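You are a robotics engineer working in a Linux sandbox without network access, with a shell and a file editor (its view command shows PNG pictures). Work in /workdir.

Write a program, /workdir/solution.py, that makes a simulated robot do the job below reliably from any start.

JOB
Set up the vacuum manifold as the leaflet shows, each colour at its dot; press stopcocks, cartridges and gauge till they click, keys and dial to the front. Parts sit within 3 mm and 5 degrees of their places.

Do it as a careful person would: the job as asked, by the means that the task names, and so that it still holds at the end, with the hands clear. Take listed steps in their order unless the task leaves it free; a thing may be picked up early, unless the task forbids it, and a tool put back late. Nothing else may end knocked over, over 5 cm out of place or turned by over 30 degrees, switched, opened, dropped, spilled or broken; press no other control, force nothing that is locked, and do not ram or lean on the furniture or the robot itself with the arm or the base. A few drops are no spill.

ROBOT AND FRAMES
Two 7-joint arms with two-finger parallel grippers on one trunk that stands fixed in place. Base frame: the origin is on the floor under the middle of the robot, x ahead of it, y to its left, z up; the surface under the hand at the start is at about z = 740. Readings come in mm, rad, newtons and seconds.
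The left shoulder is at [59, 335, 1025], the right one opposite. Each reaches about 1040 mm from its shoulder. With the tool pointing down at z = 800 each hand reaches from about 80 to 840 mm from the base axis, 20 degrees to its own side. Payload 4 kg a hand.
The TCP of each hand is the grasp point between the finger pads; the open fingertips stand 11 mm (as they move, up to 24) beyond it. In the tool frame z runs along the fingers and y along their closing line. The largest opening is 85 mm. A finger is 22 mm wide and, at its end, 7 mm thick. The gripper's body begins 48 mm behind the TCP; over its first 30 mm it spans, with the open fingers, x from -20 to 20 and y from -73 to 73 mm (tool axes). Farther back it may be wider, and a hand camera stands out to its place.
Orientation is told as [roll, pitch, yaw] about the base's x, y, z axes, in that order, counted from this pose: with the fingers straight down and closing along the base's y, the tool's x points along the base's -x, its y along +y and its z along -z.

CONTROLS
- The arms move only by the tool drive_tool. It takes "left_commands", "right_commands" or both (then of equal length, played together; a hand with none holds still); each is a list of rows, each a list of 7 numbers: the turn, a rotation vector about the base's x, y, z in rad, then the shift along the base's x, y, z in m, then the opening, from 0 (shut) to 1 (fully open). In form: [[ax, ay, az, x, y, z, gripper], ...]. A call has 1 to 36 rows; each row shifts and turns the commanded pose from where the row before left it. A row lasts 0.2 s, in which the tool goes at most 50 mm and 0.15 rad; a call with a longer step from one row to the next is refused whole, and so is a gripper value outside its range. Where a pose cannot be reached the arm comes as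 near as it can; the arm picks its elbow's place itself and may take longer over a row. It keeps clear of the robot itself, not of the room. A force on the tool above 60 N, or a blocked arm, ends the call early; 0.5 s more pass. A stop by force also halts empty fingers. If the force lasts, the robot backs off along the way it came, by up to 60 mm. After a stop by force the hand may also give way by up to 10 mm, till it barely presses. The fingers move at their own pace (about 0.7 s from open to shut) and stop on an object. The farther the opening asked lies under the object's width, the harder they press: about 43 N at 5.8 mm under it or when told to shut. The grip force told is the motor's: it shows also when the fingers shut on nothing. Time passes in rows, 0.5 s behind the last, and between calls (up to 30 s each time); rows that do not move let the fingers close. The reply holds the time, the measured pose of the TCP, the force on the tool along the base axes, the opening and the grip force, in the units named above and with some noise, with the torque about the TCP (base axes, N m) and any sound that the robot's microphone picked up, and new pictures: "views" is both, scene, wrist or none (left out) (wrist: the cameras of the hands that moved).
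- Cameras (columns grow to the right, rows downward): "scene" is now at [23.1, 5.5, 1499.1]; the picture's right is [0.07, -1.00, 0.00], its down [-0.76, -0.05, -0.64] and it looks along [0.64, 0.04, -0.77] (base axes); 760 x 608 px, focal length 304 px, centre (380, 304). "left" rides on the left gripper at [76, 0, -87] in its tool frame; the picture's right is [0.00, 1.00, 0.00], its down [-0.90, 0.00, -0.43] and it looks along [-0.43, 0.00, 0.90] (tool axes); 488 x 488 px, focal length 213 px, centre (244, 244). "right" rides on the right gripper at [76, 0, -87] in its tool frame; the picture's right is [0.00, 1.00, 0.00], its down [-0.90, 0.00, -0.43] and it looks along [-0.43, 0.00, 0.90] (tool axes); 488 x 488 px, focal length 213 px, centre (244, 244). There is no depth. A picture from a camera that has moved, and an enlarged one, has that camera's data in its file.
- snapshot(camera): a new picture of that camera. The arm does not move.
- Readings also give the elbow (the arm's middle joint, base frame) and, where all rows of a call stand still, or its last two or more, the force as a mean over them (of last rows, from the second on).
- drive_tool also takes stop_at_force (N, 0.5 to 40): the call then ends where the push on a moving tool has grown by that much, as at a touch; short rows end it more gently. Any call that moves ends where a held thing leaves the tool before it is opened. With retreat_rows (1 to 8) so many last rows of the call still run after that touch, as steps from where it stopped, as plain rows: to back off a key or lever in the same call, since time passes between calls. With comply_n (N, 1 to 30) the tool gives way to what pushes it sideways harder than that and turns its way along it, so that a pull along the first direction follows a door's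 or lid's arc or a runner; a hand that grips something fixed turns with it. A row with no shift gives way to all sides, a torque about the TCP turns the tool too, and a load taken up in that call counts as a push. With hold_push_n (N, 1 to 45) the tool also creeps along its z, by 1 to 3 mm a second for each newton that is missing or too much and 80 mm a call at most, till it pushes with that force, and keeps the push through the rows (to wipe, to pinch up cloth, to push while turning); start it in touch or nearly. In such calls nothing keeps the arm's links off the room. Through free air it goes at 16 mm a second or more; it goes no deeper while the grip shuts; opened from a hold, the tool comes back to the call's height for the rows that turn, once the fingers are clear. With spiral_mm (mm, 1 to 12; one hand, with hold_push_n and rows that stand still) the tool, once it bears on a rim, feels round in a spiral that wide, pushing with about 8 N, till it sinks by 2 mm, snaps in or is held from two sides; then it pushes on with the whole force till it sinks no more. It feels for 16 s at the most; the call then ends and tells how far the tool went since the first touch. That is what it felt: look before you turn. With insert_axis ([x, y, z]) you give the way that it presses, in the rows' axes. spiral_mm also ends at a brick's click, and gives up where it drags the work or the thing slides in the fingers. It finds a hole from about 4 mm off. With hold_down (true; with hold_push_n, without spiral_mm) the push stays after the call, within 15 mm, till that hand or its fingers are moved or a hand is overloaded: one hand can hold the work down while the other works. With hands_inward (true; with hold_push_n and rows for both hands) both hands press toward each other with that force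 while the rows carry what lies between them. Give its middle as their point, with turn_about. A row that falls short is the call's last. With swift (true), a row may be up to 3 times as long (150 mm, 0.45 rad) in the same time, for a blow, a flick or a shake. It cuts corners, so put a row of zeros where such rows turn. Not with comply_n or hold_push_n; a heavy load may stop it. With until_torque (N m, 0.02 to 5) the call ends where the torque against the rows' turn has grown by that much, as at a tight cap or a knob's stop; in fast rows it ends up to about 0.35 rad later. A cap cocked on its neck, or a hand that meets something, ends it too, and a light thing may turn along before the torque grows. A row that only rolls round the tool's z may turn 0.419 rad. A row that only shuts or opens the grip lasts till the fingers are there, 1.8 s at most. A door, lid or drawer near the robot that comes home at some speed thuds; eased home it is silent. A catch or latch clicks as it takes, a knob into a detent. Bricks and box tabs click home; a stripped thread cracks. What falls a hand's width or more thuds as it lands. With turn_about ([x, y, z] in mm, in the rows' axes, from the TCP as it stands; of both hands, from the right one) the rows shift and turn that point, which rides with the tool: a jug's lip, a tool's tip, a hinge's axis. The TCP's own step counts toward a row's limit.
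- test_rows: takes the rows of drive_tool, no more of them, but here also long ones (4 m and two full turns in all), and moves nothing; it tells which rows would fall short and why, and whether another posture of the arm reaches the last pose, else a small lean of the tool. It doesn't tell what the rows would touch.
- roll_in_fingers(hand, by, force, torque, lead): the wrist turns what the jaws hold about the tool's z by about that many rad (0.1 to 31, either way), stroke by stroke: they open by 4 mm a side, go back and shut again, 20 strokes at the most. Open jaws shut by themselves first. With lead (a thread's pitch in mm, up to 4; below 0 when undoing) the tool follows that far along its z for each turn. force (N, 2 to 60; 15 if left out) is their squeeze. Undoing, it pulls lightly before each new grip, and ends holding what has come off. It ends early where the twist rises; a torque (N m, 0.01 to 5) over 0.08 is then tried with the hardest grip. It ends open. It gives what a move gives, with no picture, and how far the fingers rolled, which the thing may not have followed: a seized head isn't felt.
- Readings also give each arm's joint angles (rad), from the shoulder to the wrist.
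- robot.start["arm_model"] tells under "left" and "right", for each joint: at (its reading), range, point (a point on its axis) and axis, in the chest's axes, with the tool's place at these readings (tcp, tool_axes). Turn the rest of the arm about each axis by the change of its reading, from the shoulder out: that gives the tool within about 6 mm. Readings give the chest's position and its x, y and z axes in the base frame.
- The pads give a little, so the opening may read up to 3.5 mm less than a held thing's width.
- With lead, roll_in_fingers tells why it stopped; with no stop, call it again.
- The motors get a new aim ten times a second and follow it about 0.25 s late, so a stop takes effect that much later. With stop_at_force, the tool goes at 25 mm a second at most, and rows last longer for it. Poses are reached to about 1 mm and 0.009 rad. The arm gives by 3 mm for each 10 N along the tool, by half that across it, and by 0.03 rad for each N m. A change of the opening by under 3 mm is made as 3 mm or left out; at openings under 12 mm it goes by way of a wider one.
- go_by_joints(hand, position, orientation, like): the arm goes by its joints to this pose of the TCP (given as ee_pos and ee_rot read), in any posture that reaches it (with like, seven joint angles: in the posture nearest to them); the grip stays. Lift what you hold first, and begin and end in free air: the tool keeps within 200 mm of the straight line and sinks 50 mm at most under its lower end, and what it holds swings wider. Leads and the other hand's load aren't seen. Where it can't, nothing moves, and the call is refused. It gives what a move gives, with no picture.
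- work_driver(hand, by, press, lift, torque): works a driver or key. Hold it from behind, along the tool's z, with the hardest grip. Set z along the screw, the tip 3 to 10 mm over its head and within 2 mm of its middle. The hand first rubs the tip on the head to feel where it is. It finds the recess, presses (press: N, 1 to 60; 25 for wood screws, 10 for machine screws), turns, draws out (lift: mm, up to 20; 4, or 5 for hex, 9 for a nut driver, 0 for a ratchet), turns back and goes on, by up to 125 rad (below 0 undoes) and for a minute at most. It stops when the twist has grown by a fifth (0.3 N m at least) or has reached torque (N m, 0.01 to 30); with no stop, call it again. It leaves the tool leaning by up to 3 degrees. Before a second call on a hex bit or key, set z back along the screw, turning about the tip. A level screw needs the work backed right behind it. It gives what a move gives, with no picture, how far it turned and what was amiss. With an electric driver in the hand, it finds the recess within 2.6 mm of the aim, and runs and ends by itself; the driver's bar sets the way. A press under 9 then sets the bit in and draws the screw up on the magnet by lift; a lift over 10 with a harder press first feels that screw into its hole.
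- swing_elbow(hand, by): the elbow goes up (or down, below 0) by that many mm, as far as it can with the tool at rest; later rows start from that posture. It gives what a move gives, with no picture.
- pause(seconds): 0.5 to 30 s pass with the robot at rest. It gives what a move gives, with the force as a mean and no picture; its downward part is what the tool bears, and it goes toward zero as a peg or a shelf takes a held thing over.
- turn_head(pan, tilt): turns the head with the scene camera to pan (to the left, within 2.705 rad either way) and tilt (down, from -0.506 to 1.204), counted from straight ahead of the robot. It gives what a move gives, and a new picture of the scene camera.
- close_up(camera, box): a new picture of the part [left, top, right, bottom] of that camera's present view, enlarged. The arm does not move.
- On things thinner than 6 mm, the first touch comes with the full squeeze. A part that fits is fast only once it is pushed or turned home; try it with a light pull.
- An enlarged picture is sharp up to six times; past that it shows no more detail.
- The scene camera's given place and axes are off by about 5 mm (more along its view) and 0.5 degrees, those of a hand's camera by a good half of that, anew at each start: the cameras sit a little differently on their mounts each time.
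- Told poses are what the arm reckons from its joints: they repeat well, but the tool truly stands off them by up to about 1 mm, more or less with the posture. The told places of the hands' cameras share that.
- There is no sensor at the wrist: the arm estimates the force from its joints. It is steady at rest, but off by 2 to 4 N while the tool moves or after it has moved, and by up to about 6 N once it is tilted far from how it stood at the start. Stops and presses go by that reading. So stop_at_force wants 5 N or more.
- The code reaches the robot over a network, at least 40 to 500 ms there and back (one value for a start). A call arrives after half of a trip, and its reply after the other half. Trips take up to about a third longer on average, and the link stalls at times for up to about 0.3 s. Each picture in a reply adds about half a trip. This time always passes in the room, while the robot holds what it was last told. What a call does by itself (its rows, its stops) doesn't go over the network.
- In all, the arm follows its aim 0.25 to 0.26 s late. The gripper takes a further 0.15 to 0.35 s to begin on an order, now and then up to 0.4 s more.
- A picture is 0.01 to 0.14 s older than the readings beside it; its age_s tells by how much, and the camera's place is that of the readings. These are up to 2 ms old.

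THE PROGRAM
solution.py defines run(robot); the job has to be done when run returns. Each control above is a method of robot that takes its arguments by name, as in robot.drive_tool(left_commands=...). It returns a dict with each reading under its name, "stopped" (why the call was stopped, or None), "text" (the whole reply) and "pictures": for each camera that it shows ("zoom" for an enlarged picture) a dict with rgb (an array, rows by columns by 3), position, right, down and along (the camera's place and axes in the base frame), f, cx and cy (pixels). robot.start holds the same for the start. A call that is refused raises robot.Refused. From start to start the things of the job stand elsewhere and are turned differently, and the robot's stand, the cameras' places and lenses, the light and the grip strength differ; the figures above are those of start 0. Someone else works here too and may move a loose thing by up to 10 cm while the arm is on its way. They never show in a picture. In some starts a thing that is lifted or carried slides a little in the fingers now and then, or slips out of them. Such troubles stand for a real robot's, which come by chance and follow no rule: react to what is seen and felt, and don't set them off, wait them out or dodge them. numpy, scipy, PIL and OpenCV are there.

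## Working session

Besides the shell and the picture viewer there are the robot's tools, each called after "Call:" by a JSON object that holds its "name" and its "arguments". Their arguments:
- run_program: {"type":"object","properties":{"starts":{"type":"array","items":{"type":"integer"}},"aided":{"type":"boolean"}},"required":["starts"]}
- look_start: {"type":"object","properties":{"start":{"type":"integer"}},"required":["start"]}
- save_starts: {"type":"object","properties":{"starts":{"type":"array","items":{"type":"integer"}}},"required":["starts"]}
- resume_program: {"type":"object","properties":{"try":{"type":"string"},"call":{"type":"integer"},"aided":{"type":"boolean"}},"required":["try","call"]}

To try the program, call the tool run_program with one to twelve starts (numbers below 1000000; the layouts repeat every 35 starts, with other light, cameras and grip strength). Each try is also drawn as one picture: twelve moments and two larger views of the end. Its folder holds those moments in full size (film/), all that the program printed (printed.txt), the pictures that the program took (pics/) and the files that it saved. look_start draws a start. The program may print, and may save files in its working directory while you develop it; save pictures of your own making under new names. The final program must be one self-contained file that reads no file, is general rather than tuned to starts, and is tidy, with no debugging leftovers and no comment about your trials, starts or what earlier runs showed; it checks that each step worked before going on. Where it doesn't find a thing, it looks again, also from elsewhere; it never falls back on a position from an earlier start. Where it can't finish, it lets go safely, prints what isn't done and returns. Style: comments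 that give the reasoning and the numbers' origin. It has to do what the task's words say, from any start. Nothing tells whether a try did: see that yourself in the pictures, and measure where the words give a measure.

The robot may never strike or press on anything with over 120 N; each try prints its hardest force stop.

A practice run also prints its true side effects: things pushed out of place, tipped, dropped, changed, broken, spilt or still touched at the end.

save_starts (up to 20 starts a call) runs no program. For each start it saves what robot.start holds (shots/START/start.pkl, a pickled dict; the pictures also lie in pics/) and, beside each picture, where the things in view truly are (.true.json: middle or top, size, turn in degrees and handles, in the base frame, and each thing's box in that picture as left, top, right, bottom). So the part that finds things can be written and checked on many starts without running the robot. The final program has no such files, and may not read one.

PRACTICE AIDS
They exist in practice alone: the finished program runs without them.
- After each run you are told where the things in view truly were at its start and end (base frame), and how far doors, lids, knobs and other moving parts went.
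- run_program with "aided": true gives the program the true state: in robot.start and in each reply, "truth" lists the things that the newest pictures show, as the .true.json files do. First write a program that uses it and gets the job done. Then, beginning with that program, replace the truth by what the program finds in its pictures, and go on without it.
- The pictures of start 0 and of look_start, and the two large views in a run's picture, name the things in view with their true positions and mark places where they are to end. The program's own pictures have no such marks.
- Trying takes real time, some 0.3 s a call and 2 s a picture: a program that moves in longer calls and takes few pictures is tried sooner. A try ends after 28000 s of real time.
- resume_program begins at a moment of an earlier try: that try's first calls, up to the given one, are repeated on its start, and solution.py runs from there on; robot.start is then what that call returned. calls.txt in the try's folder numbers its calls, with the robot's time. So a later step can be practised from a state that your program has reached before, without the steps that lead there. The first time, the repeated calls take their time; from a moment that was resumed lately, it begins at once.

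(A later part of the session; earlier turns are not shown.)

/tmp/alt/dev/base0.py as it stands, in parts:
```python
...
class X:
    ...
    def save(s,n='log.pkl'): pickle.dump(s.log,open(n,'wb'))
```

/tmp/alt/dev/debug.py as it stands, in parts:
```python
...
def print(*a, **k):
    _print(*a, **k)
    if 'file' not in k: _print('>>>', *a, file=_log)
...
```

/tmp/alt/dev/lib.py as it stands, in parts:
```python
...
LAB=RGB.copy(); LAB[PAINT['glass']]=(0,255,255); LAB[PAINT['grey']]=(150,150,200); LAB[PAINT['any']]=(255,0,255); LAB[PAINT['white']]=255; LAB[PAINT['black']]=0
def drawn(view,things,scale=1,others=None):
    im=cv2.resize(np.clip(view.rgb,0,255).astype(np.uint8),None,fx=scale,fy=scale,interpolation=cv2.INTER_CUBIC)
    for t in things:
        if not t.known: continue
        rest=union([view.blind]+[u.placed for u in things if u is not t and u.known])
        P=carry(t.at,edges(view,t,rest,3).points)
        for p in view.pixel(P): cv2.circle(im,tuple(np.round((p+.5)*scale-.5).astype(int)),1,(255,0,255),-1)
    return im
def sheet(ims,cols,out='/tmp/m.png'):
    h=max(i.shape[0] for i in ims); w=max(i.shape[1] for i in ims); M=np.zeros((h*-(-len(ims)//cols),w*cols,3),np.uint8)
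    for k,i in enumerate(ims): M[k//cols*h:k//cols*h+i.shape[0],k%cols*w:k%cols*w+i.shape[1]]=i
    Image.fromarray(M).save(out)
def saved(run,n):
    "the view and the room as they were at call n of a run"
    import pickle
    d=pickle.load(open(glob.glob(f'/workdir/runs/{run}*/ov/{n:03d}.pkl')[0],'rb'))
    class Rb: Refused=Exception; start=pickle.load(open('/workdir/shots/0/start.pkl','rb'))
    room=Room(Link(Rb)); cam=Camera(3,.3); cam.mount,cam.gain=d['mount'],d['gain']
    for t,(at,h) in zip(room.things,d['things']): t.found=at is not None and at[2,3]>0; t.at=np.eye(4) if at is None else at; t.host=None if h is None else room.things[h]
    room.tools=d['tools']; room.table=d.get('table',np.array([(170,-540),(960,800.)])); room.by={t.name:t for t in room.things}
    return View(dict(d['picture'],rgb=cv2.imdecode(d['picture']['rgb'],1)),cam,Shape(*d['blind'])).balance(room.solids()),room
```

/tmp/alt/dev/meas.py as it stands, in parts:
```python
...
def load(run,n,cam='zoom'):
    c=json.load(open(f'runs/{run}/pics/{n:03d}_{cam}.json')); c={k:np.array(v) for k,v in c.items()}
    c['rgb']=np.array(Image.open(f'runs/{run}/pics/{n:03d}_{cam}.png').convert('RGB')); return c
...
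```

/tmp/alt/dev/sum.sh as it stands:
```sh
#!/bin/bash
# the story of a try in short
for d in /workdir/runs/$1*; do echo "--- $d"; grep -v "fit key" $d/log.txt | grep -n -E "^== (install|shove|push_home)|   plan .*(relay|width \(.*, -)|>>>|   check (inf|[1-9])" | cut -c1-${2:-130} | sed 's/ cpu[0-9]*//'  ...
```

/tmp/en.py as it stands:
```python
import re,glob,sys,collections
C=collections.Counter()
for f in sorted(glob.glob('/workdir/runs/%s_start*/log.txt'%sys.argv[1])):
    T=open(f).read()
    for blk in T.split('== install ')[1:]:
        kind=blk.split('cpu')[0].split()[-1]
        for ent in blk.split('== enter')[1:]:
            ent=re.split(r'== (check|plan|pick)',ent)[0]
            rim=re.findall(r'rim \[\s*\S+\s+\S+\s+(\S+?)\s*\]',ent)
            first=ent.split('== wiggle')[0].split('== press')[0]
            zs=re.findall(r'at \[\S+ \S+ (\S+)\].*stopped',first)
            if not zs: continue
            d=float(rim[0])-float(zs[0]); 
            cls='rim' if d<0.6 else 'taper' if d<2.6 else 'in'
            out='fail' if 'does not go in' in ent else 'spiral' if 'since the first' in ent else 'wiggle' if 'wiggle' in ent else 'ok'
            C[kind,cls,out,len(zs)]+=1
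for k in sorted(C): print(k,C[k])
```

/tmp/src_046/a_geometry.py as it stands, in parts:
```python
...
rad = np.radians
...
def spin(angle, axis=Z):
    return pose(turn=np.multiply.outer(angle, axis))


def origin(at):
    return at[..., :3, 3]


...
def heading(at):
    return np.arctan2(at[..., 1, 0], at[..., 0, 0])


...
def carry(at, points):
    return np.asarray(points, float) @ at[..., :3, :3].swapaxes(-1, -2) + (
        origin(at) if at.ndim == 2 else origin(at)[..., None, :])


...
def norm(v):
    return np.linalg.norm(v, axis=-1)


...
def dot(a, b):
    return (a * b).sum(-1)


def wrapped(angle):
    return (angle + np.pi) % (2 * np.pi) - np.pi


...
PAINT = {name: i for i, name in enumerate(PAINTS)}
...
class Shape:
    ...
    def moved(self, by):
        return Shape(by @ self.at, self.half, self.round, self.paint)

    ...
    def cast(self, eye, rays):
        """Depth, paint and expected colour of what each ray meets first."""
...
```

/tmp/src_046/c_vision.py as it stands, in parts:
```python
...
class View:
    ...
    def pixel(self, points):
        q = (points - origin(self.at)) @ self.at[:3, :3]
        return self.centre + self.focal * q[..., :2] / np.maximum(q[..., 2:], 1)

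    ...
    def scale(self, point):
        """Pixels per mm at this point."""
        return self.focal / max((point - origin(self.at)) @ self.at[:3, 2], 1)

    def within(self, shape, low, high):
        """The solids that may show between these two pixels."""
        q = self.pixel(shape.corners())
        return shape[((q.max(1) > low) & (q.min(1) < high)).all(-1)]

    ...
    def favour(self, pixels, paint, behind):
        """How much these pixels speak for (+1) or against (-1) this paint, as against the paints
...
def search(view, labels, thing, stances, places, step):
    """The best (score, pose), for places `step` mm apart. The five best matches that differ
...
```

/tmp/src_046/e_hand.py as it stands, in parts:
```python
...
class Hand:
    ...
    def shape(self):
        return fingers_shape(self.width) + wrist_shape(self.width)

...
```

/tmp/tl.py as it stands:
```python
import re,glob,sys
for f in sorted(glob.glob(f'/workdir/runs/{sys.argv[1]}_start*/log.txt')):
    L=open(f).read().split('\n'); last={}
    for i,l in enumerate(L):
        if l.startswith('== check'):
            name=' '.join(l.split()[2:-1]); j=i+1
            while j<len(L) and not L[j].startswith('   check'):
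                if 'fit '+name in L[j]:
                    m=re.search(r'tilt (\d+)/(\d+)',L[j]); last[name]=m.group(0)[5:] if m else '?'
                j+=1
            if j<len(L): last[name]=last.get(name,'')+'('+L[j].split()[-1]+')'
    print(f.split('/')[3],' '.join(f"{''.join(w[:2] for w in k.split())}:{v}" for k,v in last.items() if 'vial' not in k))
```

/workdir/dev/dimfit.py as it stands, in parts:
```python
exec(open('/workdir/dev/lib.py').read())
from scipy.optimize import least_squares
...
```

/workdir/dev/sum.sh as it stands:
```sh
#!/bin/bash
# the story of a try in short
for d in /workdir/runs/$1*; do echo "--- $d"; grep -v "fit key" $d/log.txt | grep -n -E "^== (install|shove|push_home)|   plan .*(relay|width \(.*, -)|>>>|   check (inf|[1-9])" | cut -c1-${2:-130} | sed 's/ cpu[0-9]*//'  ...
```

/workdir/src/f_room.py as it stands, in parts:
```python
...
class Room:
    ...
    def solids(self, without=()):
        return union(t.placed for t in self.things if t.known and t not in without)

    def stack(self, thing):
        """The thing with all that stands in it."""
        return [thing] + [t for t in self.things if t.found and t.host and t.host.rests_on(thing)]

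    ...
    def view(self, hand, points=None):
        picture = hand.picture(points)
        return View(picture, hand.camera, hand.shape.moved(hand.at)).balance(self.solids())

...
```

Call:
{"name": "run_program", "arguments": {"starts": [47,48,50,51,52,53,54,77,78,84], "aided": true}}

```text
start 47: the program ran to its end; ended at 1191 s after 705 calls; force stops 0; side effects: none; picture: runs/046_start47/film.png
truly, at the start (base frame, mm): manifold base middle [516.0, 101.0, 759.0], turned 171.0 degrees; red catch vial middle [589.0, 225.0, 766.0], turned 103.0 degrees; yellow catch vial middle [498.0, 257.0, 766.0], turned 52.0 degrees; green catch vial middle [762.0, -26.0, 766.0], turned 165.0 degrees; blue catch vial middle [453.0, 240.0, 766.0], turned -56.0 degrees; black catch vial middle [715.0, 297.0, 766.0], turned 98.0 degrees; glass chamber middle [445.0, 404.0, 775.0], turned -108.0 degrees; manifold top plate middle [588.0, 501.0, 754.0], turned 98.0 degrees; red luer stopcock middle [532.0, -101.0, 765.0], turned -95.0 degrees; red silica cartridge middle [666.0, -198.0, 780.0], turned -75.0 degrees; yellow luer stopcock middle [525.0, -184.0, 765.0], turned -95.0 degrees; yellow silica cartridge middle [644.0, -116.0, 780.0], turned -75.0 degrees; green luer stopcock middle [536.0, -59.0, 765.0], turned -95.0 degrees; green silica cartridge middle [634.0, -76.0, 780.0], turned -75.0 degrees; blue luer stopcock middle [522.0, -226.0, 765.0], turned -95.0 degrees; blue silica cartridge middle [623.0, -35.0, 780.0], turned -75.0 degrees
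truly, at the end (base frame, mm): manifold base middle [516.0, 101.0, 759.0], turned 171.0 degrees; glass chamber middle [526.0, 99.0, 789.0], turned 171.0 degrees; manifold top plate middle [525.0, 99.0, 833.0], turned 171.0 degrees; red silica cartridge middle [612.0, 85.0, 894.0], turned -69.0 degrees; yellow silica cartridge middle [578.0, 90.0, 894.0], turned -174.0 degrees; green luer stopcock middle [546.0, 101.0, 854.0], turned 170.0 degrees; green silica cartridge middle [545.0, 96.0, 894.0], turned 157.0 degrees; blue luer stopcock middle [512.0, 106.0, 854.0], turned 173.0 degrees; blue silica cartridge middle [511.0, 101.0, 894.0], turned -57.0 degrees; black luer stopcock middle [478.0, 111.0, 854.0], turned 171.0 degrees; black silica cartridge middle [478.0, 106.0, 894.0], turned -22.0 degrees; vacuum gauge middle [436.0, 113.0, 871.0], turned 171.0 degrees; stopcock block middle [532.0, -158.0, 748.0], turned -95.0 degrees; cartridge block middle [644.0, -116.0, 748.0], turned -75.0 degrees
the manifold is set up

start 48: the program ran to its end; ended at 1425 s after 745 calls; force stops 0; side effects: none; picture: runs/046_start48/film.png
truly, at the start (base frame, mm): manifold base middle [369.0, 123.0, 759.0], turned -170.0 degrees; red catch vial middle [678.0, 61.0, 766.0], turned 23.0 degrees; yellow catch vial middle [614.0, 80.0, 766.0], turned 6.0 degrees; green catch vial middle [735.0, -173.0, 766.0], turned 76.0 degrees; blue catch vial middle [642.0, 313.0, 766.0], turned 16.0 degrees; black catch vial middle [556.0, 143.0, 766.0], turned -73.0 degrees; glass chamber middle [421.0, 375.0, 775.0], turned -39.0 degrees; manifold top plate middle [632.0, 472.0, 754.0], turned -65.0 degrees; red luer stopcock middle [480.0,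 -102.0, 765.0], turned -66.0 degrees; red silica cartridge middle [629.0, -264.0, 780.0], turned -92.0 degrees; yellow luer stopcock middle [514.0, -179.0, 765.0], turned -66.0 degrees; yellow silica cartridge middle [633.0, -180.0, 780.0], turned -92.0 degrees; green luer stopcock middle [463.0, -64.0, 765.0], turned -66.0 degrees; green silica cartridge middle [634.0, -138.0, 780.0], turned -92.0 degrees; blue luer stopcock middle [531.0, -217.0, 765.0], turned -66.0 degrees; blue silica cartridge middle [636.0, -96.0, 780.0], turned -92.0 degrees
truly, at the end (base frame, mm): manifold base middle [369.0, 123.0, 759.0], turned -170.0 degrees; glass chamber middle [378.0, 124.0, 789.0], turned 10.0 degrees; manifold top plate middle [378.0, 124.0, 833.0], turned -170.0 degrees; red luer stopcock middle [464.0, 145.0, 854.0], turned -172.0 degrees; red silica cartridge middle [465.0, 140.0, 894.0], turned -148.0 degrees; yellow luer stopcock middle [430.0, 139.0, 854.0], turned -170.0 degrees; yellow silica cartridge middle [432.0, 134.0, 894.0], turned 102.0 degrees; green luer stopcock middle [397.0, 133.0, 854.0], turned -170.0 degrees; green silica cartridge middle [398.0, 128.0, 894.0], turned 129.0 degrees; blue luer stopcock middle [364.0, 127.0, 854.0], turned -171.0 degrees; blue silica cartridge middle [364.0, 122.0, 894.0], turned 130.0 degrees; black luer stopcock middle [330.0, 121.0, 854.0], turned -170.0 degrees; black silica cartridge middle [331.0, 116.0, 894.0], turned 173.0 degrees; vacuum gauge middle [290.0, 109.0, 871.0], turned -170.0 degrees; stopcock block middle [508.0, -153.0, 748.0], turned -66.0 degrees; cartridge block middle [633.0, -180.0, 748.0], turned -92.0 degrees
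the chamber is not where it was
moved: chamber
the red stopcock does not meet the rim of its place
the red stopcock does not meet the rim of its place
the red stopcock does not meet the rim of its place
the red stopcock does not meet the rim of its place
the manifold is set up

start 50: the program ran to its end; ended at 1495 s after 797 calls; force stops 0; side effects: none; picture: runs/046_start50/film.png
truly, at the start (base frame, mm): manifold base middle [424.0, 139.0, 759.0], turned -9.0 degrees; red catch vial middle [361.0, -168.0, 766.0], turned -1.0 degrees; yellow catch vial middle [670.0, 57.0, 766.0], turned -38.0 degrees; green catch vial middle [557.0, -51.0, 766.0], turned 124.0 degrees; blue catch vial middle [378.0, 11.0, 766.0], turned -54.0 degrees; black catch vial middle [777.0, -250.0, 766.0], turned -43.0 degrees; glass chamber middle [516.0, 487.0, 775.0], turned 87.0 degrees; manifold top plate middle [672.0, 474.0, 754.0], turned 141.0 degrees; red luer stopcock middle [563.0, -169.0, 765.0], turned -90.0 degrees; red silica cartridge middle [674.0, -233.0, 780.0], turned -82.0 degrees; yellow luer stopcock middle [564.0, -253.0, 765.0], turned -90.0 degrees; yellow silica cartridge middle [663.0, -150.0, 780.0], turned -82.0 degrees; green luer stopcock middle [563.0, -127.0, 765.0], turned -90.0 degrees; green silica cartridge middle [657.0, -108.0, 780.0], turned -82.0 degrees; blue luer stopcock middle [564.0, -295.0, 765.0], turned -90.0 degrees; blue silica cartridge middle [651.0, -67.0, 780.0], turned -82.0 degrees
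truly, at the end (base frame, mm): manifold base middle [424.0, 139.0, 759.0], turned -9.0 degrees; green catch vial middle [394.0, 144.0, 787.0], turned 40.0 degrees; black catch vial middle [462.0, 132.0, 787.0], turned -38.0 degrees; glass chamber middle [414.0, 140.0, 789.0], turned -9.0 degrees; manifold top plate middle [414.0, 140.0, 833.0], turned -9.0 degrees; red luer stopcock middle [326.0, 149.0, 854.0], turned -8.0 degrees; red silica cartridge middle [327.0, 154.0, 894.0], turned -25.0 degrees; yellow luer stopcock middle [359.0, 144.0, 854.0], turned -9.0 degrees; yellow silica cartridge middle [360.0, 149.0, 894.0], turned -9.0 degrees; green luer stopcock middle [393.0, 138.0, 854.0], turned -9.0 degrees; green silica cartridge middle [393.0, 143.0, 894.0], turned -176.0 degrees; blue luer stopcock middle [426.0, 133.0, 854.0], turned -9.0 degrees; blue silica cartridge middle [427.0, 138.0, 894.0], turned -70.0 degrees; black luer stopcock middle [460.0, 137.0, 854.0], turned -170.0 degrees; black silica cartridge middle [461.0, 132.0, 894.0], turned 171.0 degrees; vacuum gauge middle [502.0, 126.0, 871.0], turned -9.0 degrees
the chamber is not where it was
moved: chamber
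the blue stopcock slipped out of the fingers
not done: black stopcock

start 51: the program ran to its end; ended at 1180 s after 637 calls; force stops 0; side effects: none; picture: runs/046_start51/film.png
truly, at the start (base frame, mm): manifold base middle [463.0, 112.0, 759.0], turned 164.0 degrees; red catch vial middle [647.0, 69.0, 766.0], turned -145.0 degrees; yellow catch vial middle [610.0, 323.0, 766.0], turned -124.0 degrees; green catch vial middle [643.0, 273.0, 766.0], turned 1.0 degrees; blue catch vial middle [703.0, 97.0, 766.0], turned 53.0 degrees; black catch vial middle [567.0, 300.0, 766.0], turned -95.0 degrees; glass chamber middle [416.0, 325.0, 775.0], turned -8.0 degrees; manifold top plate middle [765.0, 455.0, 754.0], turned 129.0 degrees; red luer stopcock middle [471.0, -90.0, 765.0], turned -63.0 degrees; red silica cartridge middle [720.0, -209.0, 780.0], turned -96.0 degrees; yellow luer stopcock middle [509.0, -165.0, 765.0], turned -63.0 degrees; yellow silica cartridge middle [730.0, -126.0, 780.0], turned -96.0 degrees; green luer stopcock middle [452.0, -53.0, 765.0], turned -63.0 degrees; green silica cartridge middle [734.0, -84.0, 780.0], turned -96.0 degrees; blue luer stopcock middle [528.0, -202.0, 765.0], turned -63.0 degrees; blue silica cartridge middle [739.0, -42.0, 780.0], turned -96.0 degrees
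truly, at the end (base frame, mm): manifold base middle [463.0, 112.0, 759.0], turned 164.0 degrees; glass chamber middle [473.0, 109.0, 789.0], turned -16.0 degrees; manifold top plate middle [473.0, 109.0, 833.0], turned 164.0 degrees; red luer stopcock middle [559.0, 89.0, 854.0], turned 163.0 degrees; red silica cartridge middle [558.0, 84.0, 894.0], turned -47.0 degrees; yellow luer stopcock middle [526.0, 98.0, 854.0], turned 163.0 degrees; yellow silica cartridge middle [525.0, 93.0, 894.0], turned 71.0 degrees; green luer stopcock middle [494.0, 108.0, 854.0], turned 164.0 degrees; green silica cartridge middle [492.0, 103.0, 894.0], turned 84.0 degrees; blue luer stopcock middle [461.0, 117.0, 854.0], turned 162.0 degrees; blue silica cartridge middle [460.0, 113.0, 894.0], turned 72.0 degrees; black luer stopcock middle [429.0, 127.0, 854.0], turned 164.0 degrees; black silica cartridge middle [427.0, 122.0, 894.0], turned 103.0 degrees; vacuum gauge middle [387.0, 134.0, 871.0], turned 164.0 degrees; stopcock block middle [502.0, -140.0, 748.0], turned -63.0 degrees; cartridge block middle [730.0, -126.0, 748.0], turned -96.0 degrees
the manifold is set up

start 52: the program ran to its end; ended at 1186 s after 692 calls; force stops 0; side effects: none; picture: runs/046_start52/film.png
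truly, at the start (base frame, mm): manifold base middle [422.0, 64.0, 759.0], turned 170.0 degrees; red catch vial middle [453.0, -73.0, 766.0], turned 100.0 degrees; yellow catch vial middle [522.0, 209.0, 766.0], turned 73.0 degrees; green catch vial middle [801.0, -222.0, 766.0], turned -88.0 degrees; blue catch vial middle [660.0, 229.0, 766.0], turned -127.0 degrees; black catch vial middle [733.0, 113.0, 766.0], turned -151.0 degrees; glass chamber middle [411.0, 285.0, 775.0], turned 89.0 degrees; manifold top plate middle [676.0, 422.0, 754.0], turned 22.0 degrees; red luer stopcock middle [531.0, -128.0, 765.0], turned -85.0 degrees; red silica cartridge middle [623.0, -272.0, 780.0], turned -90.0 degrees; yellow luer stopcock middle [538.0, -212.0, 765.0], turned -85.0 degrees; yellow silica cartridge middle [623.0, -188.0, 780.0], turned -90.0 degrees; green luer stopcock middle [527.0, -86.0, 765.0], turned -85.0 degrees; green silica cartridge middle [623.0, -146.0, 780.0], turned -90.0 degrees; blue luer stopcock middle [542.0, -253.0, 765.0], turned -85.0 degrees; blue silica cartridge middle [623.0, -104.0, 780.0], turned -90.0 degrees
truly, at the end (base frame, mm): manifold base middle [422.0, 64.0, 759.0], turned 170.0 degrees; glass chamber middle [431.0, 62.0, 789.0], turned -10.0 degrees; manifold top plate middle [431.0, 61.0, 833.0], turned 170.0 degrees; red luer stopcock middle [518.0, 51.0, 854.0], turned 170.0 degrees; red silica cartridge middle [517.0, 46.0, 894.0], turned -25.0 degrees; yellow luer stopcock middle [485.0, 57.0, 854.0], turned 168.0 degrees; yellow silica cartridge middle [484.0, 52.0, 894.0], turned 96.0 degrees; green luer stopcock middle [451.0, 63.0, 854.0], turned 170.0 degrees; green silica cartridge middle [451.0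, 58.0, 895.0], turned 96.0 degrees; blue luer stopcock middle [418.0, 69.0, 854.0], turned 169.0 degrees; blue silica cartridge middle [417.0, 64.0, 894.0], turned 170.0 degrees; black luer stopcock middle [384.0, 75.0, 854.0], turned 170.0 degrees; black silica cartridge middle [384.0, 70.0, 894.0], turned 168.0 degrees; vacuum gauge middle [342.0, 77.0, 871.0], turned 170.0 degrees; stopcock block middle [539.0, -184.0, 748.0], turned -85.0 degrees; cartridge block middle [623.0, -188.0, 748.0], turned -90.0 degrees
the plate slipped out of the fingers
the yellow stopcock does not go to its place held like this
the manifold is set up

start 53: the program ran to its end; ended at 1189 s after 662 calls; force stops 0; side effects: none; picture: runs/046_start53/film.png
truly, at the start (base frame, mm): manifold base middle [654.0, 180.0, 759.0], turned -89.0 degrees; red catch vial middle [619.0, 374.0, 766.0], turned -45.0 degrees; yellow catch vial middle [635.0, 427.0, 766.0], turned -5.0 degrees; green catch vial middle [479.0, -7.0, 766.0], turned 91.0 degrees; blue catch vial middle [559.0, 147.0, 766.0], turned -43.0 degrees; black catch vial middle [859.0, 88.0, 766.0], turned -136.0 degrees; glass chamber middle [563.0, 526.0, 775.0], turned 91.0 degrees; manifold top plate middle [791.0, 501.0, 754.0], turned -81.0 degrees; red luer stopcock middle [613.0, -72.0, 765.0], turned -86.0 degrees; red silica cartridge middle [750.0, -222.0, 780.0], turned -88.0 degrees; yellow luer stopcock middle [619.0, -156.0, 765.0], turned -86.0 degrees; yellow silica cartridge middle [748.0, -138.0, 780.0], turned -88.0 degrees; green luer stopcock middle [611.0, -30.0, 765.0], turned -86.0 degrees; green silica cartridge middle [747.0, -96.0, 780.0], turned -88.0 degrees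; blue luer stopcock middle [621.0, -198.0, 765.0], turned -86.0 degrees; blue silica cartridge middle [746.0, -54.0, 780.0], turned -88.0 degrees
truly, at the end (base frame, mm): manifold base middle [654.0, 180.0, 759.0], turned -89.0 degrees; glass chamber middle [654.0, 190.0, 789.0], turned -89.0 degrees; manifold top plate middle [653.0, 189.0, 833.0], turned -89.0 degrees; red luer stopcock middle [647.0, 277.0, 854.0], turned -87.0 degrees; red silica cartridge middle [652.0, 277.0, 894.0], turned -164.0 degrees; yellow luer stopcock middle [648.0, 243.0, 854.0], turned -88.0 degrees; yellow silica cartridge middle [653.0, 243.0, 894.0], turned -88.0 degrees; green luer stopcock middle [648.0, 209.0, 854.0], turned -88.0 degrees; green silica cartridge middle [653.0, 209.0, 894.0], turned -90.0 degrees; blue luer stopcock middle [649.0, 175.0, 854.0], turned -88.0 degrees; blue silica cartridge middle [654.0, 175.0, 894.0], turned -91.0 degrees; black luer stopcock middle [649.0, 141.0, 854.0], turned -89.0 degrees; black silica cartridge middle [654.0, 141.0, 894.0], turned -74.0 degrees; vacuum gauge middle [655.0, 99.0, 871.0], turned -89.0 degrees; stopcock block middle [622.0, -130.0, 748.0], turned -87.0 degrees
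the manifold is set up

start 54: the program ran to its end; ended at 1224 s after 712 calls; force stops 0; side effects: none; picture: runs/046_start54/film.png
truly, at the start (base frame, mm): manifold base middle [430.0, 237.0, 759.0], turned 100.0 degrees; red catch vial middle [733.0, 10.0, 766.0], turned -178.0 degrees; yellow catch vial middle [593.0, 481.0, 766.0], turned 16.0 degrees; green catch vial middle [361.0, 7.0, 766.0], turned -48.0 degrees; blue catch vial middle [620.0, 268.0, 766.0], turned -5.0 degrees; black catch vial middle [680.0, 36.0, 766.0], turned 52.0 degrees; glass chamber middle [465.0, 539.0, 775.0], turned -47.0 degrees; manifold top plate middle [689.0, 495.0, 754.0], turned 97.0 degrees; red luer stopcock middle [537.0, -72.0, 765.0], turned -88.0 degrees; red silica cartridge middle [661.0, -217.0, 780.0], turned -81.0 degrees; yellow luer stopcock middle [539.0, -156.0, 765.0], turned -88.0 degrees; yellow silica cartridge middle [648.0, -134.0, 780.0], turned -81.0 degrees; green luer stopcock middle [535.0, -30.0, 765.0], turned -88.0 degrees; green silica cartridge middle [641.0, -93.0, 780.0], turned -81.0 degrees; blue luer stopcock middle [540.0, -198.0, 765.0], turned -88.0 degrees; blue silica cartridge middle [634.0, -51.0, 780.0], turned -81.0 degrees
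truly, at the end (base frame, mm): manifold base middle [430.0, 237.0, 759.0], turned 100.0 degrees; glass chamber middle [432.0, 228.0, 789.0], turned -80.0 degrees; manifold top plate middle [433.0, 228.0, 833.0], turned 100.0 degrees; red luer stopcock middle [453.0, 142.0, 854.0], turned 99.0 degrees; red silica cartridge middle [448.0, 141.0, 894.0], turned -34.0 degrees; yellow luer stopcock middle [447.0, 175.0, 854.0], turned 100.0 degrees; yellow silica cartridge middle [442.0, 174.0, 894.0], turned -79.0 degrees; green luer stopcock middle [441.0, 209.0, 854.0], turned 99.0 degrees; green silica cartridge middle [436.0, 208.0, 894.0], turned 69.0 degrees; blue luer stopcock middle [435.0, 242.0, 854.0], turned 99.0 degrees; blue silica cartridge middle [430.0, 241.0, 895.0], turned 100.0 degrees; black luer stopcock middle [429.0, 276.0, 854.0], turned 100.0 degrees; black silica cartridge middle [424.0, 275.0, 894.0], turned -65.0 degrees; vacuum gauge middle [417.0, 316.0, 871.0], turned 101.0 degrees; stopcock block middle [543.0, -130.0, 748.0], turned -88.0 degrees; cartridge block middle [648.0, -134.0, 748.0], turned -81.0 degrees
the manifold is set up

start 77: the program ran to its end; ended at 1173 s after 627 calls; force stops 0; side effects: none; picture: runs/046_start77/film.png
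truly, at the start (base frame, mm): manifold base middle [490.0, 95.0, 759.0], turned 151.0 degrees; red catch vial middle [721.0, 23.0, 766.0], turned -121.0 degrees; yellow catch vial middle [805.0, 58.0, 766.0], turned -124.0 degrees; green catch vial middle [771.0, -30.0, 766.0], turned -173.0 degrees; blue catch vial middle [726.0, 241.0, 766.0], turned -90.0 degrees; black catch vial middle [767.0, 264.0, 766.0], turned -163.0 degrees; glass chamber middle [546.0, 381.0, 775.0], turned -62.0 degrees; manifold top plate middle [762.0, 453.0, 754.0], turned -2.0 degrees; red luer stopcock middle [566.0, -186.0, 765.0], turned -108.0 degrees; red silica cartridge middle [713.0, -320.0, 780.0], turned -74.0 degrees; yellow luer stopcock middle [540.0, -266.0, 765.0], turned -108.0 degrees; yellow silica cartridge middle [689.0, -239.0, 780.0], turned -74.0 degrees; green luer stopcock middle [579.0, -146.0, 765.0], turned -108.0 degrees; green silica cartridge middle [677.0, -199.0, 780.0], turned -74.0 degrees; blue luer stopcock middle [527.0, -306.0, 765.0], turned -108.0 degrees; blue silica cartridge middle [665.0, -158.0, 780.0], turned -74.0 degrees
truly, at the end (base frame, mm): manifold base middle [491.0, 95.0, 759.0], turned 151.0 degrees; red catch vial middle [577.0, 47.0, 787.0], turned -136.0 degrees; yellow catch vial middle [546.0, 64.0, 787.0], turned 117.0 degrees; glass chamber middle [500.0, 89.0, 789.0], turned -29.0 degrees; manifold top plate middle [500.0, 89.0, 833.0], turned 151.0 degrees; red luer stopcock middle [579.0, 50.0, 854.0], turned 150.0 degrees; red silica cartridge middle [577.0, 45.0, 894.0], turned -27.0 degrees; yellow luer stopcock middle [549.0, 67.0, 854.0], turned 149.0 degrees; yellow silica cartridge middle [547.0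, 62.0, 894.0], turned 106.0 degrees; green luer stopcock middle [520.0, 83.0, 854.0], turned 151.0 degrees; green silica cartridge middle [517.0, 79.0, 894.0], turned 106.0 degrees; blue luer stopcock middle [490.0, 100.0, 854.0], turned 150.0 degrees; blue silica cartridge middle [488.0, 96.0, 894.0], turned 106.0 degrees; black luer stopcock middle [460.0, 117.0, 854.0], turned 151.0 degrees; black silica cartridge middle [458.0, 112.0, 894.0], turned -29.0 degrees; vacuum gauge middle [421.0, 133.0, 871.0], turned 150.0 degrees
the manifold is set up

start 78: the program ran to its end; ended at 1076 s after 625 calls; force stops 0; side effects: none; picture: runs/046_start78/film.png
truly, at the start (base frame, mm): manifold base middle [454.0, 194.0, 759.0], turned 169.0 degrees; red catch vial middle [730.0, 114.0, 766.0], turned 107.0 degrees; yellow catch vial middle [702.0, 152.0, 766.0], turned 110.0 degrees; green catch vial middle [692.0, 290.0, 766.0], turned 169.0 degrees; blue catch vial middle [677.0, 18.0, 766.0], turned -108.0 degrees; black catch vial middle [713.0, -34.0, 766.0], turned -150.0 degrees; glass chamber middle [441.0, 464.0, 775.0], turned -53.0 degrees; manifold top plate middle [687.0, 598.0, 754.0], turned 123.0 degrees; red luer stopcock middle [411.0, -62.0, 765.0], turned -80.0 degrees; red silica cartridge middle [571.0, -139.0, 780.0], turned -75.0 degrees; yellow luer stopcock middle [426.0, -145.0, 765.0], turned -80.0 degrees; yellow silica cartridge middle [549.0, -58.0, 780.0], turned -75.0 degrees; green luer stopcock middle [403.0, -21.0, 765.0], turned -80.0 degrees; green silica cartridge middle [538.0, -17.0, 780.0], turned -75.0 degrees; blue luer stopcock middle [434.0, -186.0, 765.0], turned -80.0 degrees;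 blue silica cartridge middle [528.0, 24.0, 780.0], turned -75.0 degrees
truly, at the end (base frame, mm): manifold base middle [454.0, 194.0, 759.0], turned 169.0 degrees; glass chamber middle [464.0, 193.0, 789.0], turned -11.0 degrees; manifold top plate middle [465.0, 193.0, 833.0], turned 169.0 degrees; red luer stopcock middle [552.0, 182.0, 854.0], turned 170.0 degrees; red silica cartridge middle [551.0, 177.0, 894.0], turned -116.0 degrees; yellow luer stopcock middle [519.0, 188.0, 854.0], turned 170.0 degrees; yellow silica cartridge middle [518.0, 183.0, 894.0], turned -112.0 degrees; green luer stopcock middle [485.0, 195.0, 854.0], turned 169.0 degrees; green silica cartridge middle [484.0, 190.0, 894.0], turned -117.0 degrees; blue luer stopcock middle [452.0, 201.0, 854.0], turned 168.0 degrees; blue silica cartridge middle [451.0, 196.0, 894.0], turned -100.0 degrees; black luer stopcock middle [418.0, 207.0, 854.0], turned 170.0 degrees; black silica cartridge middle [417.0, 202.0, 894.0], turned 95.0 degrees; vacuum gauge middle [376.0, 210.0, 871.0], turned 169.0 degrees; stopcock block middle [426.0, -118.0, 748.0], turned -80.0 degrees; cartridge block middle [549.0, -58.0, 748.0], turned -75.0 degrees
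the manifold is set up

start 84: the program ran to its end; ended at 1297 s after 676 calls; force stops 0; side effects: none; picture: runs/046_start84/film.png
truly, at the start (base frame, mm): manifold base middle [490.0, 240.0, 759.0], turned 167.0 degrees; red catch vial middle [710.0, -25.0, 766.0], turned -50.0 degrees; yellow catch vial middle [716.0, 124.0, 766.0], turned 73.0 degrees; green catch vial middle [679.0, -124.0, 766.0], turned -165.0 degrees; blue catch vial middle [789.0, 476.0, 766.0], turned 66.0 degrees; black catch vial middle [635.0, 67.0, 766.0], turned -52.0 degrees; glass chamber middle [495.0, 543.0, 775.0], turned 108.0 degrees; manifold top plate middle [642.0, 502.0, 754.0], turned -97.0 degrees; red luer stopcock middle [423.0, -59.0, 765.0], turned -63.0 degrees; red silica cartridge middle [606.0, -168.0, 780.0], turned -85.0 degrees; yellow luer stopcock middle [461.0, -134.0, 765.0], turned -63.0 degrees; yellow silica cartridge middle [598.0, -84.0, 780.0], turned -85.0 degrees; green luer stopcock middle [404.0, -22.0, 765.0], turned -63.0 degrees; green silica cartridge middle [594.0, -43.0, 780.0], turned -85.0 degrees; blue luer stopcock middle [480.0, -172.0, 765.0], turned -63.0 degrees; blue silica cartridge middle [590.0, -1.0, 780.0], turned -85.0 degrees
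truly, at the end (base frame, mm): manifold base middle [490.0, 240.0, 759.0], turned 167.0 degrees; glass chamber middle [500.0, 238.0, 789.0], turned -13.0 degrees; manifold top plate middle [500.0, 238.0, 833.0], turned 167.0 degrees; red luer stopcock middle [588.0, 224.0, 854.0], turned 166.0 degrees; red silica cartridge middle [586.0, 219.0, 895.0], turned 120.0 degrees; yellow luer stopcock middle [554.0, 231.0, 854.0], turned 166.0 degrees; yellow silica cartridge middle [553.0, 226.0, 894.0], turned -133.0 degrees; green luer stopcock middle [521.0, 239.0, 854.0], turned 164.0 degrees; green silica cartridge middle [520.0, 234.0, 894.0], turned -149.0 degrees; blue luer stopcock middle [488.0, 246.0, 854.0], turned 165.0 degrees; blue silica cartridge middle [487.0, 241.0, 894.0], turned 167.0 degrees; black luer stopcock middle [455.0, 254.0, 854.0], turned 169.0 degrees; black silica cartridge middle [454.0, 249.0, 894.0], turned 106.0 degrees; vacuum gauge middle [413.0, 258.0, 871.0], turned 168.0 degrees; stopcock block middle [453.0, -108.0, 748.0], turned -63.0 degrees; cartridge block middle [599.0, -84.0, 748.0], turned -85.0 degrees
the manifold is set up
```

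```bash
cd /workdir; python3 /tmp/tl.py '046' | grep ^046 | cut -c1-220; python3 /tmp/en.py 046; dev/sum.sh 046_start50; dev/sum.sh 046_start48; grep -n -E "   key black|== install|>>>" runs/046_start50/log.txt | cut -c1-130 | sed -n '/black stopcock/,/gauge/p'
```

```text
046_start47 ch:0/0(0.18) pl:1/0(0.59) rest:1/0(0.14) grst:0/0(0.2) yest:1/0(0.11) blst:?(0.37) blst:1/0(0.61) ga:?(0.47) reca:7/0(0.31) blca:?(0.06) yeca:0/0(0.22) grca:2/0(0.12) blca:3/0(0.12)
046_start48 ch:1/0(0.29) pl:0/0(0.61) rest:0/0(0.28) grst:1/0(0.17) yest:0/0(0.22) blst:?(0.24) blst:1/0(0.4) ga:?(0.16) blca:?(0.19) blca:5/0(0.19) grca:5/0(0.22) yeca:1/0(0.3) reca:1/1(0.26)
046_start50 ch:0/0(0.25) pl:1/0(0.29) rest:1/0(0.32) grst:1/0(0.12) yest:1/0(0.14) blst:?(2.01) blst:1/0(0.12) ga:?(0.27) reca:0/0(0.14) blca:?(0.16) blca:4/0(0.18) yeca:7/0(0.24) grca:5/1(0.26)
046_start51 ch:1/0(0.17) pl:1/0(0.36) rest:1/0(0.17) grst:0/0(0.28) yest:1/0(0.29) blst:?(0.28) blst:1/0(0.19) ga:?(0.39) blca:?(0.11) blca:5/0(0.19) grca:6/0(0.22) yeca:1/1(0.16) reca:1/0(0.18)
046_start52 ch:1/0(0.21) pl:1/0(0.29) rest:1/0(0.18) grst:1/0(0.24) yest:1/0(0.41) blst:?(0.39) blst:0/0(0.14) ga:?(0.14) blca:?(0.18) blca:5/0(0.23) grca:6/0(0.33) yeca:0/0(0.24) reca:0/0(0.28)
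046_start53 ch:1/0(0.59) pl:0/0(0.36) rest:1/0(0.45) grst:1/0(0.22) yest:1/0(0.19) blst:?(0.35) blst:1/0(0.19) ga:?(0.24) blca:4/0(0.34) grca:4/0(0.26) yeca:0/0(0.28) blca:?(0.1) reca:7/0(0.25)
046_start54 ch:1/0(0.24) pl:2/0(0.44) rest:0/0(0.19) grst:0/0(0.32) yest:0/0(0.09) blst:?(0.25) blst:0/0(0.52) ga:?(0.17) blca:?(0.23) blca:4/1(0.31) grca:5/0(0.28) yeca:1/0(0.22) reca:1/0(0.16)
046_start77 ch:0/0(0.15) pl:5/0(0.94) rest:1/0(0.26) grst:1/0(0.24) yest:1/0(0.14) blst:?(0.29) blst:1/0(0.39) ga:?(0.4) blca:?(0.19) blca:5/0(0.18) grca:4/0(0.26) yeca:2/1(0.23) reca:1/1(0.34)
046_start78 ch:1/0(0.23) pl:1/0(0.52) rest:1/0(0.16) grst:0/0(0.13) yest:1/0(0.17) blst:?(0.31) blst:0/0(0.14) ga:?(0.14) blca:?(0.19) blca:5/0(0.17) grca:4/0(0.17) yeca:2/0(0.23) reca:1/0(0.27)
046_start84 ch:0/0(0.18) pl:2/0(0.45) rest:1/0(0.34) grst:1/0(0.61) yest:1/0(0.27) blst:?(0.31) blst:1/0(0.49) ga:?(0.38) blca:?(0.19) blca:3/0(0.18) grca:5/0(0.31) yeca:4/0(0.24) reca:3/0(0.46)
('cartridge', 'in', 'ok', 1) 3
('cartridge', 'taper', 'ok', 1) 24
('cartridge', 'taper', 'spiral', 1) 1
('cartridge', 'taper', 'wiggle', 1) 23
('chamber', 'in', 'ok', 1) 10
('gauge', 'in', 'ok', 1) 9
('gauge', 'in', 'wiggle', 1) 1
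('plate', 'in', 'ok', 1) 10
('stopcock', 'in', 'ok', 1) 45
('stopcock', 'rim', 'ok', 5) 1
('stopcock', 'taper', 'spiral', 1) 2
('stopcock', 'taper', 'wiggle', 1) 15
('vial', 'in', 'ok', 1) 41
('vial', 'in', 'spiral', 1) 5
('vial', 'in', 'wiggle', 1) 2
('vial', 'taper', 'spiral', 1) 2
--- /workdir/runs/046_start50
 1 372:== install chamber
 1 388:>>> the chamber is not where it was
 1 402:>>> moved: chamber
 1 581:== install green stopcock
 1 658:== push_home green stopcock
 1 755:== install black stopcock
 1 847:   check 2.01
 1 848:== install blue stopcock
 1 851:   plan right cost 8.3 width (13.6, 21) spot (0, 0, 25.8) lean 0 relay [ 567. -172.  748.] tilt 0
 1 860:   plan right cost 8.3 width (13.6, 21) spot (0, 0, 25.8) lean 0 relay [ 567. -130.  748.] tilt 0
 1 877:   plan right cost 6.1 width (13.6, 21) spot (0, 0, 25.8) lean 1 relay [ 567. -214.  748.] tilt 0
 1 932:>>> the blue stopcock slipped out of the fingers
 1 1000:== install blue stopcock
 1 1003:== shove blue stopcock
 1 1073:   plan left cost 9.5 width (32.5, 40.5) spot (16.25, 0, -4.8) lean 90 relay [614. 240. 747.] tilt 90
 1 1082:   plan left cost 9.5 width (32.5, 40.5) spot (16.25, 0, -4.8) lean 90 relay [614. 240. 748.] tilt 90
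 1 1096:   plan left cost 7.1 width (32.5, 40.5) spot (16.25, 0, -4.8) lean 90 relay [614. 240. 748.] tilt 90
 1 1107:   plan right cost 10.1 width (13.6, 21) spot (30, 0, -4.8) lean 45 relay [ 567. -128.  748.] tilt 0
 1 1116:   plan right cost 10.6 width (13.6, 21) spot (31.5, 0, -4.8) lean 45 relay [ 567. -128.  748.] tilt 0
 1 1131:   plan right cost 7.2 width (13.6, 21) spot (31.5, 0, -4.8) lean 45 relay [ 567. -128.  748.] tilt 0
 1 1397:== install black cartridge
 1 1485:== push_home black cartridge
 1 1515:== install blue cartridge
 1 1603:== push_home blue cartridge
 1 1711:== install green cartridge
 1 1784:== push_home green cartridge
 1 1825:>>> not done: black stopcock
--- /workdir/runs/046_start48
 1 357:== install chamber
 1 371:>>> the chamber is not where it was
 1 384:>>> moved: chamber
 1 499:== install red stopcock
 2 575:>>> the red stopcock does not meet the rim of its place
 1 632:   plan left cost 3.9 width (13.6, 18.5) spot (0, 0, 12) lean 3 relay [ 487. -101.  748.] tilt 0
 1 695:>>> the red stopcock does not meet the rim of its place
 1 697:   plan left cost 4.3 width (13.6, 18.5) spot (0, 0, 12) lean 3 relay [ 485. -100.  748.] tilt 0
 1 755:>>> the red stopcock does not meet the rim of its place
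 1 803:   plan left cost 15.9 width (13.6, 21) spot (31.5, 0, -4.8) lean 45 relay [ 485. -100.  748.] tilt 0
 1 813:   plan left cost 14.2 width (13.6, 21) spot (31.5, 0, -4.8) lean 45 relay [ 485. -100.  748.] tilt 0
 1 827:   plan left cost 10.8 width (13.6, 21) spot (31.5, 0, -4.8) lean 45 relay [ 485. -100.  748.] tilt 0
 1 1160:== install blue stopcock
 2 1163:   plan right cost 8.2 width (13.6, 21) spot (0, 0, 25.8) lean 0 relay [468. -62. 748.] tilt 0
 1 1186:   plan right cost 6.0 width (13.6, 21) spot (0, 0, 25.8) lean 1 relay [468. -62. 748.] tilt 0
 1 1365:== install black cartridge
 1 1444:== push_home black cartridge
 1 1690:== install red cartridge
 1 1767:>>> the manifold is set up
755:== install black stopcock cpu82
764:   key black stopcock in rack turn 155.7 to 65.4 
803:   key black stopcock held turn 0.0 to -10.2 
833:   key black stopcock in plate turn 32.0 to 20.6 
846:   key black stopcock in plate turn 6.0 to -0.1 
848:== install blue stopcock cpu87
932:>>> the blue stopcock slipped out of the fingers
1000:== install blue stopcock cpu104
1256:== install gauge cpu129
1825:>>> not done: black stopcock
```

```bash
cd /workdir && sed -n 755,847p runs/046_start50/log.txt | grep -E "close_up|snapshot|key|plan " | cut -c1-120; cat > /tmp/v.py <<'E'
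import sys,re; sys.path.insert(0,'/workdir/dev')
from lib import *
ims=[]
for n in map(int,sys.argv[3:]):
    v,room=saved(sys.argv[1],n); t=room.by[sys.argv[2]]
    ims.append(drawn(v,[],1)); ims.append(LAB[v.labels].astype(np.uint8))
sheet(ims[0::2]+ims[1::2],len(ims)//2)
E
```

```text
== plan black stopcock cpu82
   plan right cost 0.8 width (13.6, 18.5) spot (0, 0, 12) lean 8 direct
341 snapshot {'camera': 'right'}
342 close_up {'camera': 'right', 'box': [158, 179, 320, 341]}
   key black stopcock in rack turn 155.7 to 65.4 
== plan black stopcock cpu83
   plan right cost 1.7 width (13.6, 18.5) spot (0, 0, 12) lean 15 direct
344 close_up {'camera': 'right', 'box': [163, 154, 325, 316]}
350 close_up {'camera': 'right', 'box': [163, 201, 325, 363]}
== plan black stopcock cpu84
   plan right cost 1.7 width (13.6, 18.5) spot (0, 0, 12) lean 14 direct
354 close_up {'camera': 'right', 'box': [161, 170, 323, 332]}
359 close_up {'camera': 'right', 'box': [162, 176, 324, 338]}
   key black stopcock held turn 0.0 to -10.2 
374 close_up {'camera': 'right', 'box': [104, 124, 266, 286]}
   key black stopcock in plate turn 32.0 to 20.6 
376 close_up {'camera': 'right', 'box': [128, 121, 290, 283]}
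   key black stopcock in plate turn 6.0 to -0.1 
```

```bash
cd /workdir && python3 /tmp/v.py 046_start50 'black stopcock' 342 344 359 && python3 -c "
from PIL import Image; im=Image.open('/tmp/m.png'); im.resize((im.width*3//4,im.height*3//4)).save('/tmp/m.png')"
```

```text
(no output)
```

View /tmp/m.png

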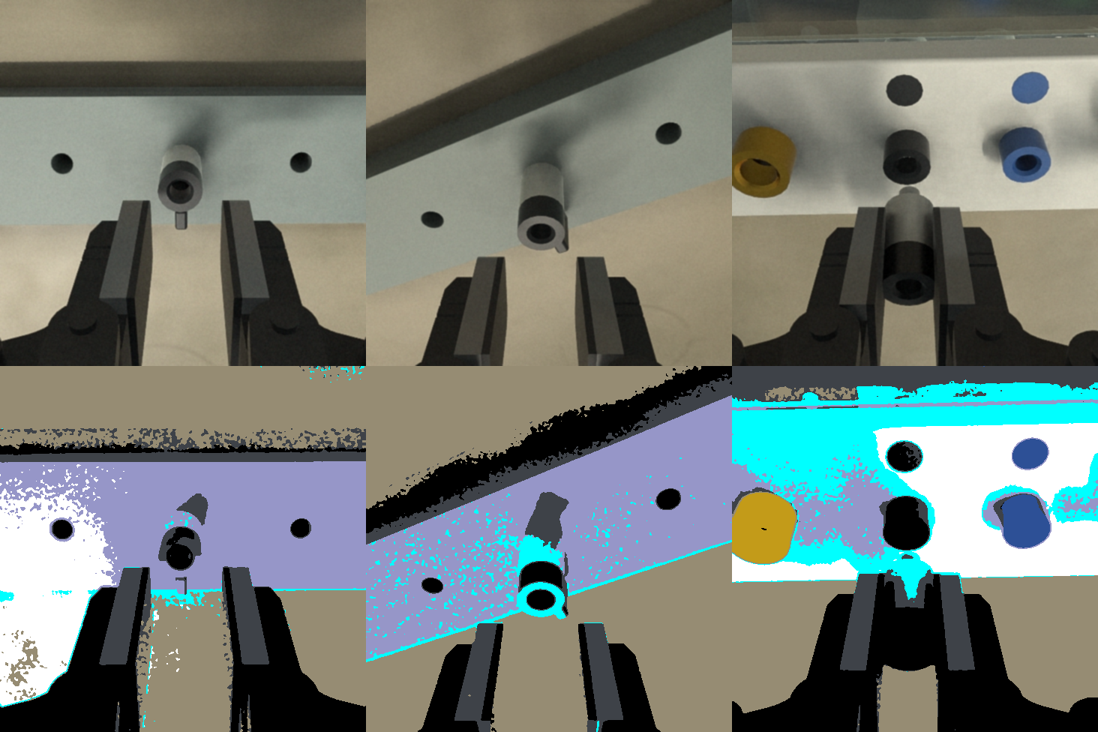

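```bash
cd /workdir && python3 - <<'E'
s=open('dev/lib.py').read()
s=s.replace("glob.glob(f'/workdir/runs/{run}*/ov/{n:03d}.pkl')[0]","sorted(glob.glob(f'/workdir/runs/{run}*/ov/{n:03d}.pkl'),key=len)[0]")
open('dev/lib.py','w').write(s)
E
cat > /tmp/rk.py <<'E'
import sys,re,pickle; sys.path.insert(0,'/workdir/dev')
from lib import *
def profile(self,view,stopcock,at,within):
    eye, middle, key = origin(view.at), carry(at, 17 * Z), stopcock.shape[-2:]
    span=np.arange(-21,21,0.4)*view.scale(middle)
    q=np.rint(view.pixel(middle)+np.stack(np.meshgrid(span,span),-1)).astype(int).reshape(-1,2)
    q=np.clip(q,0,view.size-1); n=len(span)
    rays, turns = view.rays(q), np.arange(-within, within + 0.01, rad(2))
    others = self.solids([stopcock]) + view.blind + stopcock.shape[:-2].moved(at)
    depth, behind, _ = view.within(others, q.min(0), q.max(0)).cast(eye, rays)
    covers = np.array([key.moved(at @ spin(turn)).cast(eye, rays)[0] < depth for turn in turns])
    shown = covers.any(0)
    areas = 0.4 ** 2 * covers[:, shown] @ view.favour(q[shown], PAINT[stopcock.colour], behind[shown])
    rgb=view.rgb[q[:,1],q[:,0]].reshape(n,n,3)
    return dict(turns=turns,areas=areas,covers=np.packbits(covers),n=n,rgb=rgb.astype(np.float32),behind=behind.reshape(n,n),depth=depth.reshape(n,n).astype(np.float32),far=norm(middle-eye))
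if __name__=='__main__':
  out=[]
  for f in sorted(glob.glob('/workdir/runs/04[1-6]_start*/log.txt')):
    run=f.split('/')[3]
    for blk in open(f).read().split('== install ')[1:]:
        name=blk.split(' cpu')[0]
        if 'stopcock' not in name or not (name.startswith('black') or (hash(run+name)%4==0)): continue
        m=re.search(r'snapshot.*\n(?:   .*\n)*?(\d+) close_up',blk.split('== approach')[0])
        if not m: continue
        v,room=saved(run,int(m[1])); t=room.by[name]
        if t.host not in room.racks or abs(wrapped(heading(t.at)-heading(t.host.at)))>rad(8): continue
        out.append((run,int(m[1]),name,profile(room,v,t,t.at,np.pi)))
  pickle.dump(out,open('/tmp/rk.pkl','wb')); print(len(out))
E
time python3 /tmp/rk.py; cat > /tmp/rk2.py <<'E'
import sys,re,pickle; sys.path.insert(0,'/workdir/dev')
from lib import *
from scipy.ndimage import gaussian_filter, binary_dilation
def sharp(P):
    n=P['n']; T=len(P['turns']); C=np.unpackbits(P['covers'])[:T*n*n].reshape(T,n,n).astype(np.float32)
    g=np.log(P['rgb'].mean(-1)+20)
    # pixels next to a depth step of the scene have edges anyway
    busy=binary_dilation(norm(np.stack(np.gradient(np.minimum(P['depth'],1e3)),-1))>1.5,iterations=2)|binary_dilation(norm(np.stack(np.gradient(P['behind'].astype(float)),-1))>0,iterations=2)
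    G=np.stack(np.gradient(g),-1)*~busy[...,None]
    M=np.stack(np.gradient(C,axis=(1,2)),-1)
    return 0.4*np.minimum(abs(dot(M,G))/np.maximum(norm(M),1e-6)/0.1,1).__mul__(norm(M)).sum((1,2)), 0.4*(norm(M)*~busy).sum((1,2))
if __name__=='__main__':
  for run,n,name,P in pickle.load(open('/tmp/rk.pkl','rb')):
    e,L=sharp(P); a=P['areas']; t=np.degrees(P['turns']); near=abs(t)<5; far=abs(t)>32
    e2=e-0.3*L
    if a[near].max()-a[far].max()<8 or e2[near].max()-e2[far].max()<2 or name[:3]=='bla' and 0:
      print(run[1:3],run[9:],n,name[:3],*[f'{k} {x[near].max():.1f} / {x[far].max():.1f}@{t[far][x[far].argmax()]:.0f} pk {t[~far][x[~far].argmax()]:.0f} |' for k,x in (('area',a),('edge',e2))],f'L {L[near].max():.0f}')
E
python3 /tmp/rk2.py
```

```text
82
42 5 331 bla area 6.3 / 6.4@142 pk 0 | edge 1.9 / -1.9@146 pk 0 | L 8
43 12 299 bla area -6.8 / -9.5@-44 pk 10 | edge 5.5 / -1.8@-34 pk 0 | L 8
43 15 339 bla area 4.7 / 3.8@156 pk 0 | edge 5.7 / -1.2@154 pk 0 | L 10
44 17 230 red area 14.3 / -8.6@-58 pk 0 | edge 1.0 / -0.9@-34 pk 0 | L 10
44 36 332 bla area 0.0 / -7.3@164 pk 0 | edge 0.6 / -1.5@-174 pk 0 | L 9
44 38 304 yel area 47.3 / -13.1@32 pk -2 | edge 0.2 / -1.1@36 pk 0 | L 19
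44 45 282 gre area 8.7 / -9.1@-50 pk 4 | edge 0.1 / 0.7@48 pk 2 | L 11
44 9 382 bla area 5.3 / 8.6@148 pk 0 | edge 1.3 / -0.4@150 pk 0 | L 10
45 40 344 bla area 5.9 / 4.9@142 pk 0 | edge 1.9 / -2.3@146 pk 0 | L 8
45 43 321 bla area 4.3 / -3.5@138 pk 0 | edge 4.3 / -1.4@36 pk 0 | L 7
45 44 356 bla area 3.0 / 1.6@148 pk 0 | edge 4.3 / -1.7@-34 pk 0 | L 10
46 47 312 bla area -3.6 / -6.9@-46 pk 0 | edge 4.4 / -1.3@-34 pk 0 | L 10
46 50 342 bla area -3.5 / 2.0@156 pk 0 | edge 4.5 / -1.1@156 pk 0 | L 8
real	0m59.281s
user	1m7.349s
sys	0m0.440s
```

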